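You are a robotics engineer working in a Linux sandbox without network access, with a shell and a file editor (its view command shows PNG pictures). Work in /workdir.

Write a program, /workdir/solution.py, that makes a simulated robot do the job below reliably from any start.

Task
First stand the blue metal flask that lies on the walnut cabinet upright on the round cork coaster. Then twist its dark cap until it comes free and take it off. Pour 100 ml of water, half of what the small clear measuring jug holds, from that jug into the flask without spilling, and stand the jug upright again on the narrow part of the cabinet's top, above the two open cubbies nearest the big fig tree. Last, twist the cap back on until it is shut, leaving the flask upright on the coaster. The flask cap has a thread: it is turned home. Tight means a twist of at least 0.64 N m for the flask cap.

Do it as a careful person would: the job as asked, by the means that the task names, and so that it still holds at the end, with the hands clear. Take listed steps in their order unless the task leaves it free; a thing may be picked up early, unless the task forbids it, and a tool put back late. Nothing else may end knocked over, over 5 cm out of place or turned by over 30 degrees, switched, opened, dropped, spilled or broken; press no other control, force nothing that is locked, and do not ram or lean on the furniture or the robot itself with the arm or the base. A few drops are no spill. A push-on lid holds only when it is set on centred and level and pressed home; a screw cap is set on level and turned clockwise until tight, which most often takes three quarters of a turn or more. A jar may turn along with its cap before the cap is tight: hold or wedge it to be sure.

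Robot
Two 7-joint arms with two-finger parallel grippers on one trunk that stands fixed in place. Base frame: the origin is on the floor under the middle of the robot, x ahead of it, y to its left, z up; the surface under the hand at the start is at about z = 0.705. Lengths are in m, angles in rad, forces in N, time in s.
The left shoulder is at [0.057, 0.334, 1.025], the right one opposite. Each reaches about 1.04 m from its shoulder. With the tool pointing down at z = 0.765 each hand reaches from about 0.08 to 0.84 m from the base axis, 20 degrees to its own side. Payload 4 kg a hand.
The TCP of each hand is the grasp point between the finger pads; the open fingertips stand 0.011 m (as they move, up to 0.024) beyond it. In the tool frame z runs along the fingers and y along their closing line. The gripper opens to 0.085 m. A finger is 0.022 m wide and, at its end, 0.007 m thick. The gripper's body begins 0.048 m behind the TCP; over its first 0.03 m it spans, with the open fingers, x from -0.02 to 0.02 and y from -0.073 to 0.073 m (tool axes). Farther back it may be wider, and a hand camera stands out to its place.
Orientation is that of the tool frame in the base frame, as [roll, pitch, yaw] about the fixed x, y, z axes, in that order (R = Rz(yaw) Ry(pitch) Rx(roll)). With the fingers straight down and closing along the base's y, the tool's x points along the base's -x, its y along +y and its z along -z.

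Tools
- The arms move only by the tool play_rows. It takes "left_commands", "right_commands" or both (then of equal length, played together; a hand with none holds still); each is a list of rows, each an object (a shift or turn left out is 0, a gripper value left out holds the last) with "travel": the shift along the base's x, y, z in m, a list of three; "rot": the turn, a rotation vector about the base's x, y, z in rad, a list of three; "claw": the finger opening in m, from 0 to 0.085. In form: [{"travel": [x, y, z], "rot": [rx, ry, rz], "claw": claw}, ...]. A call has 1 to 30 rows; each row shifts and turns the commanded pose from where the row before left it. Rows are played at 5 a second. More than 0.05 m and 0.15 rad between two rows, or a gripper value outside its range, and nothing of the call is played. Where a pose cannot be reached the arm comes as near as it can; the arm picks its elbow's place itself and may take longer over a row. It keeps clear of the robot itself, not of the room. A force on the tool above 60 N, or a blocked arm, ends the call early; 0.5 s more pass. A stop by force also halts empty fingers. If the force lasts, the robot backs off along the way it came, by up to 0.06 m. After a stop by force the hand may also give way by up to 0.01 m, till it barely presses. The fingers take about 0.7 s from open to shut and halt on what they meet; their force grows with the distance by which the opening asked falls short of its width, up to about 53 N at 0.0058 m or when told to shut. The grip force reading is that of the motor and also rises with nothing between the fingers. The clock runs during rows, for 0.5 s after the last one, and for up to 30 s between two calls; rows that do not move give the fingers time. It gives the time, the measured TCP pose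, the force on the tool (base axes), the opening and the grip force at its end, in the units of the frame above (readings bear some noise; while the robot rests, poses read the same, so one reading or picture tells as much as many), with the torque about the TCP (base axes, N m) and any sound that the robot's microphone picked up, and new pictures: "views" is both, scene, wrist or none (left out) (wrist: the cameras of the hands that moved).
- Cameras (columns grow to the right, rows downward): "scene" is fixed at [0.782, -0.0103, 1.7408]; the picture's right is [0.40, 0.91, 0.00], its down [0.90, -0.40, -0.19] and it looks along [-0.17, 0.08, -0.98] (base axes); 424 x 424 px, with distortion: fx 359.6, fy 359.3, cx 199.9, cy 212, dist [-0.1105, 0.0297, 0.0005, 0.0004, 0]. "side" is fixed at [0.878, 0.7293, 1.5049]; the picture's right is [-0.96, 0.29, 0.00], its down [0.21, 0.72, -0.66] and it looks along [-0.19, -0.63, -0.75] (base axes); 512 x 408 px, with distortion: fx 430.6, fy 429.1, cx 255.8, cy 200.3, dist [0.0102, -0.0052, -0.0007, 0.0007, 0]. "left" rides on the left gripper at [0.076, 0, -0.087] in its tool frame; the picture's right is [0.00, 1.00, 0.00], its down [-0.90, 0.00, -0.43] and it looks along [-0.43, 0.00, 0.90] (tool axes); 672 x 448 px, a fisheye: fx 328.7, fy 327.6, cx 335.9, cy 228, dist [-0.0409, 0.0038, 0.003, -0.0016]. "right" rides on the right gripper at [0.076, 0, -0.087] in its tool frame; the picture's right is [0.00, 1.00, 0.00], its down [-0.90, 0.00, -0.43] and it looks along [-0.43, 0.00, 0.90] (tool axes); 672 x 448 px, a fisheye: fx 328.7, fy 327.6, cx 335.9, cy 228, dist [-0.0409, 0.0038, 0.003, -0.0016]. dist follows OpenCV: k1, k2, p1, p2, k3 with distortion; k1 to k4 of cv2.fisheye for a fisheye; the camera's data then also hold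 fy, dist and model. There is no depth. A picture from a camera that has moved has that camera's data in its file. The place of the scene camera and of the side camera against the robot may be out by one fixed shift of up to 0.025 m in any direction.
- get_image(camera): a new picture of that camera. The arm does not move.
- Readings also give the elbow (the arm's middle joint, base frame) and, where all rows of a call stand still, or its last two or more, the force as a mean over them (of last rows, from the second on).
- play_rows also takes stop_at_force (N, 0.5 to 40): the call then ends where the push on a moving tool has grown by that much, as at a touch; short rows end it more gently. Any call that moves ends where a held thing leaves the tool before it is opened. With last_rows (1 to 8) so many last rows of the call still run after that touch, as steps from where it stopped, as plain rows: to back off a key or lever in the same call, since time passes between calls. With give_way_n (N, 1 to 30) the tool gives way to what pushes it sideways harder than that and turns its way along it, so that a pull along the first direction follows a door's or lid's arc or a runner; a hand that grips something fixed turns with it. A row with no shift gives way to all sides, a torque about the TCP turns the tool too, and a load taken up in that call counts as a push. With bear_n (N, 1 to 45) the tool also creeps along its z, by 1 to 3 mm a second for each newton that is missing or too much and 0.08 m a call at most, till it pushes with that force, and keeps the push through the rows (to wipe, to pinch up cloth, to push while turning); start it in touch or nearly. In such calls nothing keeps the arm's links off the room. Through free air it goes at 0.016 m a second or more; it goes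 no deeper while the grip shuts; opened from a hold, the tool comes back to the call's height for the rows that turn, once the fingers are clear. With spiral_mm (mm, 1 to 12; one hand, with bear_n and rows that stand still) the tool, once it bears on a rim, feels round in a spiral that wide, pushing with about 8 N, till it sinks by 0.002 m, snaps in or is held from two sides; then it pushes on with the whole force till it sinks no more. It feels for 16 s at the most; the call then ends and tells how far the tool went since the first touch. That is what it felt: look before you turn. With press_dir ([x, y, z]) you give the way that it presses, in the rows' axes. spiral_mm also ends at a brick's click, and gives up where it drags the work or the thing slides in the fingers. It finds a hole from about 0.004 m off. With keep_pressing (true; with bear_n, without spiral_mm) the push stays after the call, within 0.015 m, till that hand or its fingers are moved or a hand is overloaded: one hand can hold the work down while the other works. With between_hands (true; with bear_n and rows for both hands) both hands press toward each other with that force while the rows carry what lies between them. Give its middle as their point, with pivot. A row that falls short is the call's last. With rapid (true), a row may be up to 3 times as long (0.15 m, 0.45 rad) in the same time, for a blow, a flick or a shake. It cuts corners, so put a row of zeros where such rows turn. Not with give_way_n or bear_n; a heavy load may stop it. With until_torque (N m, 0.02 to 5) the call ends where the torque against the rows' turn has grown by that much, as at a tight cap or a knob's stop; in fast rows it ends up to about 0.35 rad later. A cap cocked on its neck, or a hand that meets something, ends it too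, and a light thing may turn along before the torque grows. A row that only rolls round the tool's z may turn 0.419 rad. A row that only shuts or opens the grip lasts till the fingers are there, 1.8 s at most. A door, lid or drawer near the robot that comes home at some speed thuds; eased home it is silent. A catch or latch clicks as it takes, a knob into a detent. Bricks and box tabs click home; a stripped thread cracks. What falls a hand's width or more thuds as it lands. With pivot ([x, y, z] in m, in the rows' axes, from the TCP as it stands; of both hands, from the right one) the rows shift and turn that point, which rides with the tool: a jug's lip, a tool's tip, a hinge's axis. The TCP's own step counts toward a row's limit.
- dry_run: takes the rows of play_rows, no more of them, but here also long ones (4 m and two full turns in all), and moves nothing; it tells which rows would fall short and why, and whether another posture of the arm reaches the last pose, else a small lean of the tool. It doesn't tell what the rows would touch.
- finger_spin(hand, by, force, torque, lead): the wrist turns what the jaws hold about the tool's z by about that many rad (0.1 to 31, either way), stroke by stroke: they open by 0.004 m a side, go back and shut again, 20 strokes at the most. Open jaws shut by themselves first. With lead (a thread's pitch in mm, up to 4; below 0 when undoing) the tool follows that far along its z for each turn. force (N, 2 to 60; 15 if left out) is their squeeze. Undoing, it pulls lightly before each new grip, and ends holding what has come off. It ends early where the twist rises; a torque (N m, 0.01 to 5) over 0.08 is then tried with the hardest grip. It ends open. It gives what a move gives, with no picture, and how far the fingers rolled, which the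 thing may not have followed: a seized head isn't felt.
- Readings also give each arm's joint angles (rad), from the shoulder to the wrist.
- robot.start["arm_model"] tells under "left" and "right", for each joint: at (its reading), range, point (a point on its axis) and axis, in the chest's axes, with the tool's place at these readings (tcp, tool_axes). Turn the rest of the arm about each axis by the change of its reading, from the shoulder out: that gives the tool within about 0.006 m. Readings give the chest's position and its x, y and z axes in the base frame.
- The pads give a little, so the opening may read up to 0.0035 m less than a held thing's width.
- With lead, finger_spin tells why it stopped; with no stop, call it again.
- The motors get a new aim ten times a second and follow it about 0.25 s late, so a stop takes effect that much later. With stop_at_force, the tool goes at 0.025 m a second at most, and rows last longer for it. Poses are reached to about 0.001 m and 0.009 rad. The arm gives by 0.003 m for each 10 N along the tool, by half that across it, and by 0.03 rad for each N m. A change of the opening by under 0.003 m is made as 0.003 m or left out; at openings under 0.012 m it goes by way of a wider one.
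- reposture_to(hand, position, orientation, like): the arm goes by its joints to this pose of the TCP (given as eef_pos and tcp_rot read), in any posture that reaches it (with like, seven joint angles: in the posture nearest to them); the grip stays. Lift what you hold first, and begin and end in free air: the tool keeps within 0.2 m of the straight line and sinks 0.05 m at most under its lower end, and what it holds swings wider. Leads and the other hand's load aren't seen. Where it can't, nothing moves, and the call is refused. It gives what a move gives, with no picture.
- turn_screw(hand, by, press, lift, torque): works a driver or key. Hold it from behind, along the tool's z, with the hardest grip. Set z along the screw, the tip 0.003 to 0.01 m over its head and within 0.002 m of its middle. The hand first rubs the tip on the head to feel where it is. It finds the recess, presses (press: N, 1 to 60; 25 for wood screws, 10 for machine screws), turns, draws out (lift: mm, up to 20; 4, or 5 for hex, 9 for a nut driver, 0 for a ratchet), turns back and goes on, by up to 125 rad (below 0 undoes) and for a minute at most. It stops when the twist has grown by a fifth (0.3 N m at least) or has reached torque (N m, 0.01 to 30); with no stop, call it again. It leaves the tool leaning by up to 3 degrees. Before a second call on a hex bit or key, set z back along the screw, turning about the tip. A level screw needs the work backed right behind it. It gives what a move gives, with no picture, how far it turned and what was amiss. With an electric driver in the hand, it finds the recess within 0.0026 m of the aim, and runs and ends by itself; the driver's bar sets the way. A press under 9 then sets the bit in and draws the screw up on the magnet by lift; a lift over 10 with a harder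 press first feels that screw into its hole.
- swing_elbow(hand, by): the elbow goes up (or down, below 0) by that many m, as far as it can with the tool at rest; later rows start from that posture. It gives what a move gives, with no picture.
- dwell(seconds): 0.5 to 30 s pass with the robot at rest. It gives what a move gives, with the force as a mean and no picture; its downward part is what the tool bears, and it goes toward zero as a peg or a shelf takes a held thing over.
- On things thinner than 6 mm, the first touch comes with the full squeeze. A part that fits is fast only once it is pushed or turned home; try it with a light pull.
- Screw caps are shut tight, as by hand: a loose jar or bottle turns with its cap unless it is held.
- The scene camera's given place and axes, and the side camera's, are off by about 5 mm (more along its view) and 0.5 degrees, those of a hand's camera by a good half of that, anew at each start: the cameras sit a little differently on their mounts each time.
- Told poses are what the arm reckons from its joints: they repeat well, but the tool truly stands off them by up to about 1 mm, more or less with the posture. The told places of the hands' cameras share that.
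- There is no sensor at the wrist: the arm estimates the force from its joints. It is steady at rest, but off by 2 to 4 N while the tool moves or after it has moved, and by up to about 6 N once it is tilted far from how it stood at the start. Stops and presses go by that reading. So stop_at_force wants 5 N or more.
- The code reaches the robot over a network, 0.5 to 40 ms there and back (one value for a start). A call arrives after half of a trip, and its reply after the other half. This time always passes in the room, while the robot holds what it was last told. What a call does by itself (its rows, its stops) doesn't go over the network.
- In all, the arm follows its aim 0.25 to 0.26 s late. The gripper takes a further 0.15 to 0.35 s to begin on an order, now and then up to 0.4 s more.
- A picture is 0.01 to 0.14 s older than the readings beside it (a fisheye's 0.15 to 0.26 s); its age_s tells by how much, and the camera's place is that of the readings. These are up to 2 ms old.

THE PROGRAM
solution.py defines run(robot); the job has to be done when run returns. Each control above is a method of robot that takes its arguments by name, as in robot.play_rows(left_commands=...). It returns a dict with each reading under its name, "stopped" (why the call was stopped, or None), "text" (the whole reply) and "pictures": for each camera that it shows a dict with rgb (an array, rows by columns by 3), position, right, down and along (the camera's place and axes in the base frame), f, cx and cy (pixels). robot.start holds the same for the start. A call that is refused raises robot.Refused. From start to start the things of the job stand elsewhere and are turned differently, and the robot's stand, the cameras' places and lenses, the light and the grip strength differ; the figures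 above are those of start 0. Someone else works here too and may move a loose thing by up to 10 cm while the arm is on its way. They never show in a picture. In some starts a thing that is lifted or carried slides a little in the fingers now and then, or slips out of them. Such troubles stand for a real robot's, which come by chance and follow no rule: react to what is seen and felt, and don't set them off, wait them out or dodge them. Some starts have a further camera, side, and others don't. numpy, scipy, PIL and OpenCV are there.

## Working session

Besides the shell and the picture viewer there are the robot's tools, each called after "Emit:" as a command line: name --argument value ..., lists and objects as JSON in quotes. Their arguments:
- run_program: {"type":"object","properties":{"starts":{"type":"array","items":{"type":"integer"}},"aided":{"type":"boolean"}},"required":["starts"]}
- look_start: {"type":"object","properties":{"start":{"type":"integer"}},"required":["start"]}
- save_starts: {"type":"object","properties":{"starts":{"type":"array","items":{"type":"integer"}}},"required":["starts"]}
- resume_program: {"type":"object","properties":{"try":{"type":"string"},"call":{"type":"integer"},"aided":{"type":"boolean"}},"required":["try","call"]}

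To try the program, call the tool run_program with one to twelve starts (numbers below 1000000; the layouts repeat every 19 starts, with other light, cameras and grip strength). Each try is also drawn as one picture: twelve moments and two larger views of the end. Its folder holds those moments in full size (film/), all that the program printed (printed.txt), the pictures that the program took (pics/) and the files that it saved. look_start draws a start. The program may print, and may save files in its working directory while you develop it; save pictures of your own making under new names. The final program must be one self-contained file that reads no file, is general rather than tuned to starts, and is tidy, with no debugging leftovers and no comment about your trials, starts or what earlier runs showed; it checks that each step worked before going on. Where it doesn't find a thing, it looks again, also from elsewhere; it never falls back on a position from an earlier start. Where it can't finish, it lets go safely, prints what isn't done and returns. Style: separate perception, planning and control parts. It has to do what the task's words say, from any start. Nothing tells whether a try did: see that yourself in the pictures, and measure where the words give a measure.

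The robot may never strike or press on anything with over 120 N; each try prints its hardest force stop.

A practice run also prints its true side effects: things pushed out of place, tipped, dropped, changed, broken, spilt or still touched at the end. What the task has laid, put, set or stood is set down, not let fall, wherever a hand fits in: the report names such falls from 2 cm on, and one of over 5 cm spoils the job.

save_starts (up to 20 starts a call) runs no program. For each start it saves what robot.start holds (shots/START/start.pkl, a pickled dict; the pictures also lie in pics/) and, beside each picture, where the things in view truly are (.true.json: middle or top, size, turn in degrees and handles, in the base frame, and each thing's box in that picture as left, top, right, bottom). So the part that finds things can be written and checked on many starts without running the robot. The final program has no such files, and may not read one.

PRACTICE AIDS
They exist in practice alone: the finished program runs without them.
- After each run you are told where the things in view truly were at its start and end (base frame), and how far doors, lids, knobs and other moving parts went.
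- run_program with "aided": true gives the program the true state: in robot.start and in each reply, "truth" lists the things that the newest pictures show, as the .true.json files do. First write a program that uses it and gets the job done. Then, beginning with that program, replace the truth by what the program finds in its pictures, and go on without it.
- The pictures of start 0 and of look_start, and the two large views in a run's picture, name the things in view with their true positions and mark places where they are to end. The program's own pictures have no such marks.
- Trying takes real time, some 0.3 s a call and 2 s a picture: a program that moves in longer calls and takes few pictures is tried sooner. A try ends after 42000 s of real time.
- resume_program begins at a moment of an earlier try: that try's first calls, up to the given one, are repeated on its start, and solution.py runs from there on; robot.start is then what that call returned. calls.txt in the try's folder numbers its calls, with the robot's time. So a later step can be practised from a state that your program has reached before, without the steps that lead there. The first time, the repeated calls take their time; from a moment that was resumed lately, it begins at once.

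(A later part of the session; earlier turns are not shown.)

View /workdir/v/a.png

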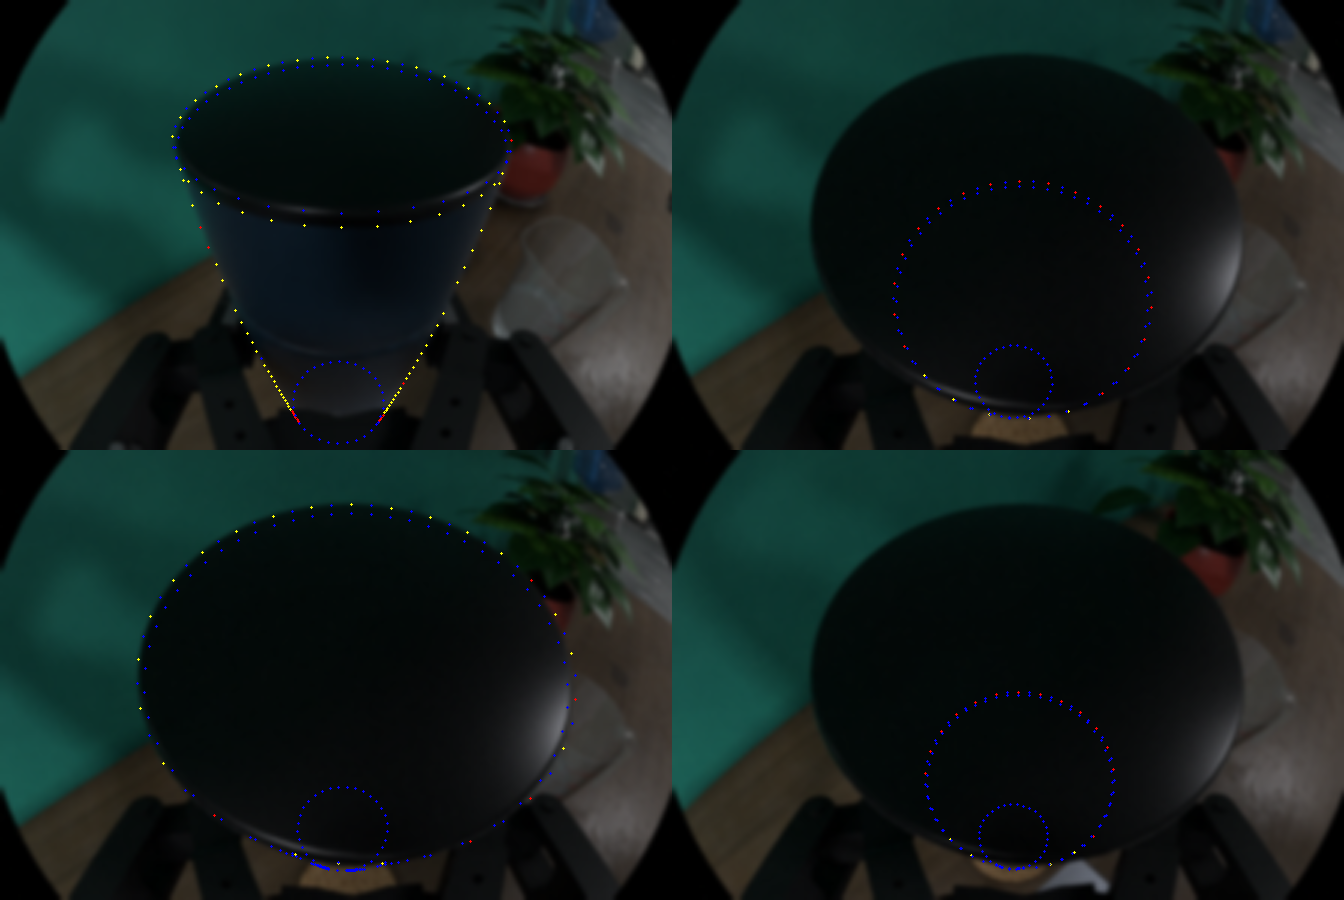

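```bash
cd /workdir; md5sum solution.py dev/final_B.py; wc -l src/*
```

```text
277302f1a2dd4de5d18abd2cfcd0a45b  solution.py
277302f1a2dd4de5d18abd2cfcd0a45b  dev/final_B.py
    13 src/00_head.py
   264 src/10_geometry.py
   166 src/20_views.py
   201 src/22_shapes.py
   285 src/25_eyes.py
   289 src/30_plan.py
   372 src/35_moves.py
   178 src/40_control.py
   227 src/45_crew.py
   494 src/50_job.py
  2489 total
```

```bash
cd /workdir; cat src/00_head* src/10_geometry* src/20_views*
```

```text
"""Stand the flask on the coaster, open it, pour 100 ml from the jug into it, put the jug away, shut the flask.

Parts: measures and geometry, perception, planning, control, and the job itself.
"""
import contextlib
import copy
import itertools

import cv2
import numpy as np
from scipy import ndimage
from scipy.spatial.transform import Rotation

# ----------------------------------------------------------------------------------------------
# Measures of the things (m) and geometry
# ----------------------------------------------------------------------------------------------

HANDS = ("left", "right")
UP = np.array([0.0, 0.0, 1.0])
TOP_Z = 0.705
FULL_OPEN = 0.085

COASTER_R, COASTER_H = 0.050, 0.006
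FLASK_R, FLASK_H = 0.033, 0.2215
SHOULDER_H, MOUTH_H, NECK_R, BORE_R = 0.1795, 0.2022, 0.0272, 0.0233
CAP_H, CAP_BORE_R = 0.041, 0.0285
LENGTHS = {"flask": FLASK_H, "cap": CAP_H, "jug": 0.0, "coaster": 0.0}

# Jug frame: origin in the middle of its foot, x toward the spout, z up.
JUG_H, JUG_FLOOR, JUG_FOOT_R, JUG_RIM_R = 0.145, 0.0038, 0.0497, 0.0583
JUG_FLARE = (JUG_RIM_R - JUG_FOOT_R) / JUG_H
JUG_LIP = np.array([0.072, 0.0, JUG_H])
SPILL_X, HANDLE_X, HANDLE_SLANT = 0.061, -0.095, 0.036

rad = np.radians
POUR_READY, POUR_STEEPEST = rad(55), rad(82)

# The hand's camera in the tool frame.
CAMERA_AT, CAMERA_DIP = np.array([0.0763, 0.0, -0.0866]), rad(25.5)
CAMERA_ALONG = np.array([-np.sin(CAMERA_DIP), 0.0, np.cos(CAMERA_DIP)])
CAMERA_MOUNT = np.vstack([np.column_stack([(0, 1, 0), np.cross(CAMERA_ALONG, (0, 1, 0)), CAMERA_ALONG, CAMERA_AT]),
                          (0, 0, 0, 1)])


def other(hand):
    return HANDS[1 - HANDS.index(hand)]


def unit(v):
    return np.asarray(v, float) / np.linalg.norm(v, axis=-1, keepdims=True)


def level(yaw):
    """Horizontal unit vector with this bearing."""
    return np.array([np.cos(yaw), np.sin(yaw), 0.0])


def bearing(v):
    return float(np.arctan2(v[1], v[0]))


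def wrap(angle):
    return (angle + np.pi) % (2 * np.pi) - np.pi


def turn(x=0.0, y=0.0, z=0.0):
    return Rotation.from_rotvec([x, y, z]).as_matrix()


def pose(p=(0.0, 0.0, 0.0), R=np.eye(3)):
    T = np.eye(4)
    T[:3, :3], T[:3, 3] = R, p
    return T


def inverse(T):
    return pose(-T[:3, :3].T @ T[:3, 3], T[:3, :3].T)


def apply(T, points):
    """Points (n, 3) or one point under one pose or a stack of poses."""
    points = np.asarray(points, float)
    moved = points @ np.swapaxes(T[..., :3, :3], -1, -2)
    return moved + (T[..., :3, 3] if points.ndim == 1 else T[..., None, :3, 3])


def shifted(T, shift):
    return pose(T[:3, 3] + shift, T[:3, :3])


def backed(T, distance):
    """A tool pose drawn back along its fingers."""
    return shifted(T, -distance * T[:3, 2])


def facing(yaw, pitch, roll=0.0):
    """Tool axes with the fingers at this bearing and dip; without roll the camera is on top."""
    return turn(z=yaw) @ turn(y=pitch) @ np.array([[0.0, 0, 1], [0, -1, 0], [1, 0, 0]]) @ turn(z=roll)


def roll_pitch_yaw(T):
    yaw = bearing(T[:3, 0])
    rest = turn(z=-yaw) @ T[:3, :3]
    return [bearing((rest[1, 1], -rest[1, 2])), bearing((rest[0, 0], -rest[2, 0])), yaw]


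def rotation_between(A, B):
    return Rotation.from_matrix(B[:3, :3] @ A[:3, :3].T).as_rotvec()


def gap(A, B):
    """Distance and angle between two poses."""
    return np.linalg.norm(B[:3, 3] - A[:3, 3]), np.linalg.norm(rotation_between(A, B))


def differs(A, B, distance, angle):
    return max(np.divide(gap(A, B), (distance, angle))) > 1


def between(A, B, parts):
    parts = np.asarray(parts, float)[:, None]
    out = np.tile(np.eye(4), (len(parts), 1, 1))
    out[:, :3, :3] = Rotation.from_rotvec(parts * rotation_between(A, B)).as_matrix() @ A[:3, :3]
    out[:, :3, 3] = A[:3, 3] + parts * (B[:3, 3] - A[:3, 3])
    return out


def densify(keys, step, swing):
    """Poses through the keys, the first included, no further apart than step and swing."""
    out = [keys[0][None]]
    for A, B in zip(keys, keys[1:]):
        distance, angle = gap(A, B)
        n = max(1, int(np.ceil(max(distance / step, angle / swing))))
        out.append(between(A, B, np.arange(1, n + 1) / n))
    return np.concatenate(out)


def sweep(A, B, long_way=False):
    """Keys from A to B on which the fingers swing the short way while the tool rolls about them."""
    axis = np.cross(A[:3, 2], B[:3, 2])
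    swing = axis / max(np.linalg.norm(axis), 1e-9) * np.arctan2(np.linalg.norm(axis), A[:3, 2] @ B[:3, 2])
    roll = bearing((turn(*swing) @ A[:3, :3]).T @ B[:3, 0])
    roll -= long_way * np.copysign(2 * np.pi, roll)
    return [pose(A[:3, 3] + f * (B[:3, 3] - A[:3, 3]), turn(*f * swing) @ A[:3, :3] @ turn(z=f * roll))
            for f in np.linspace(0, 1, 7)]


def standing(foot, yaw=0.0):
    return pose(foot, turn(z=yaw))


def at_height(T, z):
    return shifted(T, (z - T[2, 3]) * UP)


def lean(T):
    return float(np.arccos(np.clip(T[2, 2], -1, 1)))


def stands(T):
    return lean(T) < rad(45)


def lies(T):
    return rad(45) <= lean(T) < rad(135)


def middle_of(thing, place):
    return apply(place, LENGTHS[thing] / 2 * UP)


def turned_over(cap):
    return cap @ pose(CAP_H * UP, turn(x=np.pi))


def ring(radius, z, angles):
    angles = np.asarray(angles, float)
    return np.stack([radius * np.cos(angles), radius * np.sin(angles), z + 0 * angles], -1)


def around(n):
    return np.arange(n) * 2 * np.pi / n


def fractions(n):
    return (np.arange(n) + 0.5) / n


def span(a, b):
    """Distance between two points as seen from above."""
    return np.linalg.norm((a - b)[..., :2], axis=-1)


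def off_corner(a, b):
    """Distance from a square corner, given those from its two faces."""
    return np.where((a > 0) & (b > 0), np.hypot(a, b), np.maximum(a, b))


def jug_radius(z):
    return JUG_FOOT_R + JUG_FLARE * z


def inner_radius(z):
    return jug_radius(z) - 0.0019


def volume_to(height):
    """Water (ml) in the upright jug when it stands this high."""
    low, high = inner_radius(JUG_FLOOR), inner_radius(height)
    return 1e6 * np.pi * (height - JUG_FLOOR) * (low ** 2 + low * high + high ** 2) / 3


def volume_kept(tilt):
    """The most water (ml) that the jug keeps at this tilt: what lies below the level of its spout."""
    z = JUG_FLOOR + (JUG_H - JUG_FLOOR) * fractions(200)
    shore = np.clip((SPILL_X - (JUG_H - z) / np.tan(tilt)) / inner_radius(z), -1, 1)
    sections = inner_radius(z) ** 2 * (np.arccos(shore) - shore * np.sqrt(1 - shore ** 2))
    return 1e6 * sections.mean() * (JUG_H - JUG_FLOOR)


def height_of(volume):
    heights = np.linspace(JUG_FLOOR, JUG_H, 50)
    return float(np.interp(volume, volume_to(heights), heights))


def tilt_keeping(volume):
    tilts = np.linspace(POUR_STEEPEST, POUR_READY, 50)
    return float(np.interp(volume, [volume_kept(tilt) for tilt in tilts], tilts))


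class Cabinet:
    """The L-shaped top: origin in the middle of its narrow part, back toward the wall, left along the wall."""

    HALF_DEPTH, HALF_LENGTH, WING_DEPTH, WING_USED = 0.188, 0.331, 0.79, 0.52

    def __init__(self, frame):
        self.frame, self.origin, self.back, self.left = frame, frame[:3, 3], frame[:3, 0], frame[:3, 1]
        plant, cloth = self.point(-0.03, -0.88), self.point(0.01, -0.60)
        # Posts to keep off: the corner with the plant, the cloth before it, and the robot's own mast.
        self.clutter = np.array([(*plant[:2], 0.23, TOP_Z + 0.5), (*cloth[:2], 0.11, TOP_Z + 0.055),
                                 (-0.03, 0.0, 0.07, 2.0)])

    def point(self, back, left):
        return self.origin + np.multiply.outer(back, self.back) + np.multiply.outer(left, self.left)

    def margin(self, points, narrow_only=False):
        """How far points lie inside the outline of the top's part that is in use."""
        u, v = (points - self.origin) @ self.back, (points - self.origin) @ self.left
        end = self.HALF_LENGTH + (0 if narrow_only else self.WING_USED)
        strip = np.minimum(self.HALF_DEPTH - np.abs(u), np.minimum(self.HALF_LENGTH - v, v + end))
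        if narrow_only:
            return strip
        wing = np.min([self.HALF_DEPTH - u, u - self.HALF_DEPTH + self.WING_DEPTH, -self.HALF_LENGTH - v, v + end], 0)
        return np.maximum(strip, wing)

    def spots(self, margin, narrow_only=False, step=0.05):
        grid = self.point(*np.meshgrid(np.arange(-0.6, 0.2, step), np.arange(-0.85, 0.35, step))).reshape(-1, 3)
        return grid[self.margin(grid, narrow_only) >= margin]


class World:
    """Where the things are. A thing that is in a hand, or left out of a plan, is None."""

    def __init__(self, cabinet):
        self.cabinet = cabinet
        self.coaster = self.flask = self.cap = self.jug = None
        self.capped = True

    @property
    def seat(self):
        """The middle of the coaster's upper face."""
        return self.coaster[:3, 3]

    def but(self, **changes):
        changed = copy.copy(self)
        changed.__dict__.update(changes)
        return changed
# ----------------------------------------------------------------------------------------------
# Perception: pictures, and fitting the outline of a known shape to them
# ----------------------------------------------------------------------------------------------

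class View:
    """A picture, the pose of its camera, and balls that may hide things from it."""

    def __init__(self, picture, place, blocks=np.zeros((0, 4)), shrink=1):
        self.place = place
        self.blocks = blocks[np.linalg.norm(blocks[:, :3] - place[:3, 3], axis=1) > blocks[:, 3] + 0.01]
        self.focal, self.centre = np.array([[picture["f"], picture["fy"]], [picture["cx"], picture["cy"]]]) / shrink
        self.dist, self.fisheye = picture["dist"], picture["model"] == "fisheye"
        smooth = cv2.GaussianBlur(np.asarray(picture["rgb"], np.float32), (0, 0), 0.8 * shrink)
        self.rgb = smooth[::shrink, ::shrink].copy()

    def project(self, points):
        x, y, z = np.moveaxis((points - self.place[:3, 3]) @ self.place[:3, :3], -1, 0)
        k = self.dist
        if self.fisheye:
            r = np.hypot(x, y) + 1e-12
            angle = np.minimum(np.arctan2(r, z), 1.5)
            scale = angle * np.polyval([*k[::-1], 1], angle ** 2) / r
            u, v = x * scale, y * scale
        else:
            a, b = np.clip([x, y] / np.maximum(z, 1e-6), -1.2, 1.2)
            r2 = a * a + b * b
            scale = np.polyval([k[4], k[1], k[0], 1], r2) + 2 * (k[2] * b + k[3] * a)
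            u, v = a * scale + k[3] * r2, b * scale + k[2] * r2
        return np.stack([u, v], -1) * self.focal + self.centre

    def colours(self, pixels):
        flat = np.asarray(pixels, np.float32).reshape(-1, 2)
        rows = np.resize(flat, (len(flat) // 512 + 1, 512, 2))
        found = cv2.remap(self.rgb, rows, None, cv2.INTER_LINEAR, borderMode=cv2.BORDER_REPLICATE)
        return found.reshape(-1, 3)[:len(flat)].reshape(*pixels.shape[:-1], 3)

    def shows(self, points):
        """Whether points lie within the picture with nothing before them."""
        pixels = self.project(points)
        shown = ((pixels > 3) & (pixels < np.array(self.rgb.shape[1::-1]) - 4)).all(-1)
        if self.fisheye:
            shown &= np.linalg.norm(pixels - self.centre, axis=-1) < 1.02 * self.focal[0]
        rays, centres = points - self.place[:3, 3], self.blocks[:, :3] - self.place[:3, 3]
        along = unit(rays) @ centres.T
        before = (along > 0) & (along < np.linalg.norm(rays, axis=-1)[..., None])
        return shown & ~(before & ((centres ** 2).sum(1) - along ** 2 < self.blocks[:, 3] ** 2)).any(-1)


class Edge:
    """Points of an edge with its direction and its outer side there, and the change of colour that marks it."""

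    def __init__(self, cue, points, along, out, visible=True):
        self.cue, self.visible = cue, visible
        self.points, self.along, self.out = np.broadcast_arrays(points, along, out)

    def moved(self, T):
        turned = T[:3, :3].T
        return Edge(self.cue, apply(T, self.points), self.along @ turned, self.out @ turned, self.visible)


class Outline:
    """The edges of a shape as one view shows them, for a stack of poses."""

    def __init__(self, view, shape, poses):
        self.view, turned = view, np.swapaxes(poses[:, :3, :3], 1, 2)
        edges = list(shape((turned @ (view.place[:3, 3] - poses[:, :3, 3])[..., None])[..., 0]))
        counts = [edge.points.shape[-2] for edge in edges]
        self.cues = [(edge.cue, slice(end - n, end)) for edge, n, end in zip(edges, counts, np.cumsum(counts))]
        points, along, out = (np.concatenate([getattr(edge, name) @ turned for edge in edges], 1)
                              for name in ("points", "along", "out"))
        points += poses[:, None, :3, 3]
        self.pixels = view.project(points)
        along, out = (view.project(points + 1e-3 * unit(d)) - self.pixels for d in (along, out))
        normals = unit(along[..., ::-1] * [1, -1] + 1e-9)
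        self.normals = np.where((normals * out).sum(-1, keepdims=True) < 0, -normals, normals)
        visible = [np.broadcast_to(edge.visible, (len(poses), n)) for edge, n in zip(edges, counts)]
        self.shown = view.shows(points) & np.concatenate(visible, 1)

    def responses(self, offsets, width, poses=slice(None)):
        """How much the picture looks like each point's edge, at these offsets (px) across it."""
        pixels, normals = self.pixels[poses, :, None], self.normals[poses, :, None]
        inside, outside = (self.view.colours(pixels + normals * (offsets + d)[:, None]) for d in (-width, width))
        return np.concatenate([cue(inside[:, part], outside[:, part]) for cue, part in self.cues], 1)


class Fit:
    """Seeks the parameters under which a shape's edges lie on those of the pictures.

    model maps a stack of parameters to the shape and its poses; spreads tell how far each may be off.
    """

    WIDTH, STEP = 1.5, 0.5

    def __init__(self, views, model, spreads, searches=(1.0, 0.3)):
        self.views, self.model, self.spreads = views, model, np.array(spreads, float)
        self.x, self.random = np.zeros(len(spreads)), np.random.default_rng(0)
        for scale in searches:
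            self.search(scale)
        for _ in range(3):
            self.polish()
        self.values = self.x * self.spreads
        self.pose = model(self.values[None])[1][0]

    def measure(self, scale):
        """Offsets across the edges, the responses there, and how the parameters move each point across its edge."""
        shape, poses = self.model((self.x + np.vstack([0 * self.x, 0.02 * np.eye(len(self.x))])) * self.spreads)
        outlines = [Outline(view, shape, poses) for view in self.views]
        moves = [((o.pixels[1:] - o.pixels[0]) * o.normals[0]).sum(-1).T[o.shown[0]] for o in outlines]
        slopes = np.concatenate(moves) / 0.02
        reach = int(np.clip(2.5 * scale * np.linalg.norm(slopes, axis=1).max(initial=0), 3, 90))
        offsets = np.arange(-reach, reach + self.STEP, self.STEP)
        responses = [o.responses(offsets, self.WIDTH, slice(1))[0, o.shown[0]] for o in outlines]
        return offsets, np.concatenate(responses), slopes

    def search(self, scale):
        """Tries many changes of the parameters on ever sharper responses, and keeps the best."""
        offsets, responses, slopes = self.measure(scale)
        seeds, rows = np.zeros((1, len(self.x))), np.arange(len(slopes))
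        if not len(rows):
            return
        for spread in scale * np.array([1, 0.4, 0.16, 0.06]):
            blur = 0.25 * spread * np.median(np.linalg.norm(slopes, axis=1)) / self.STEP
            wide = ndimage.maximum_filter1d(np.tanh(responses), int(2 * blur) | 1, axis=1)
            wide = ndimage.gaussian_filter1d(wide, max(blur, 1.0), axis=1, mode="constant")
            changes = spread * self.random.normal(size=(1500, len(self.x)))
            tries = np.vstack([seeds, np.resize(seeds, changes.shape) + changes])
            columns = np.clip(np.rint((tries @ slopes.T - offsets[0]) / self.STEP).astype(int), 0, len(offsets) - 1)
            scores = wide[rows, columns].mean(1) - 0.004 * ((self.x + tries) ** 2).sum(1)
            seeds = tries[np.argsort(-scores)[:25]]
        self.x = self.x + seeds[0]

    def polish(self):
        """Least squares on the edges found close by; also rates the fit."""
        offsets, responses, slopes = self.measure(0.0)
        step = np.zeros(len(self.x))
        for _ in range(4):
            near = responses * np.exp(-0.5 * ((offsets - (slopes @ step)[:, None]) / 2.0) ** 2)
            strength = near.max(1, initial=0)
            at_peak = np.abs(offsets - offsets[near.argmax(1), None]) < 1.6
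            peak = np.maximum(responses - 0.6 * strength[:, None], 0) * at_peak
            found = peak @ offsets / (peak.sum(1) + 1e-9)
            support = np.tanh(strength) / (1 + ((found - slopes @ step) / 1.2) ** 4)
            weights = support ** 2 / 1.5 ** 2
            normal = slopes.T @ (weights[:, None] * slopes) + np.eye(len(step))
            step = np.linalg.solve(normal, slopes.T @ (weights * found) - self.x)
        self.x = self.x + step
        self.count, self.score, self.evidence = len(support), support.sum() / (len(support) + 10), (support - 0.3).sum()
        self.errors = np.sqrt(np.diag(np.linalg.inv(normal))) * self.spreads


def nudged(T, values, centre=None):
    """A stack of poses: T shifted and turned by each row of six values, along and about the axes of centre."""
    centre = T if centre is None else centre
    moves = np.tile(np.eye(4), (len(values), 1, 1))
    moves[:, :3, 3], moves[:, :3, :3] = values[:, :3], Rotation.from_rotvec(values[:, 3:6]).as_matrix()
    return centre @ moves @ inverse(centre) @ T


def rise(inside, outside):
    """Step of each colour across an edge, against the brightness about it."""
    brightness = ndimage.uniform_filter1d((inside + outside).mean(-1, keepdims=True), 25, axis=-2) / 2
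    return (inside - outside) / (brightness + 10)


def contrast(inside, outside):
    return np.linalg.norm(rise(inside, outside), axis=-1) / 0.4
```

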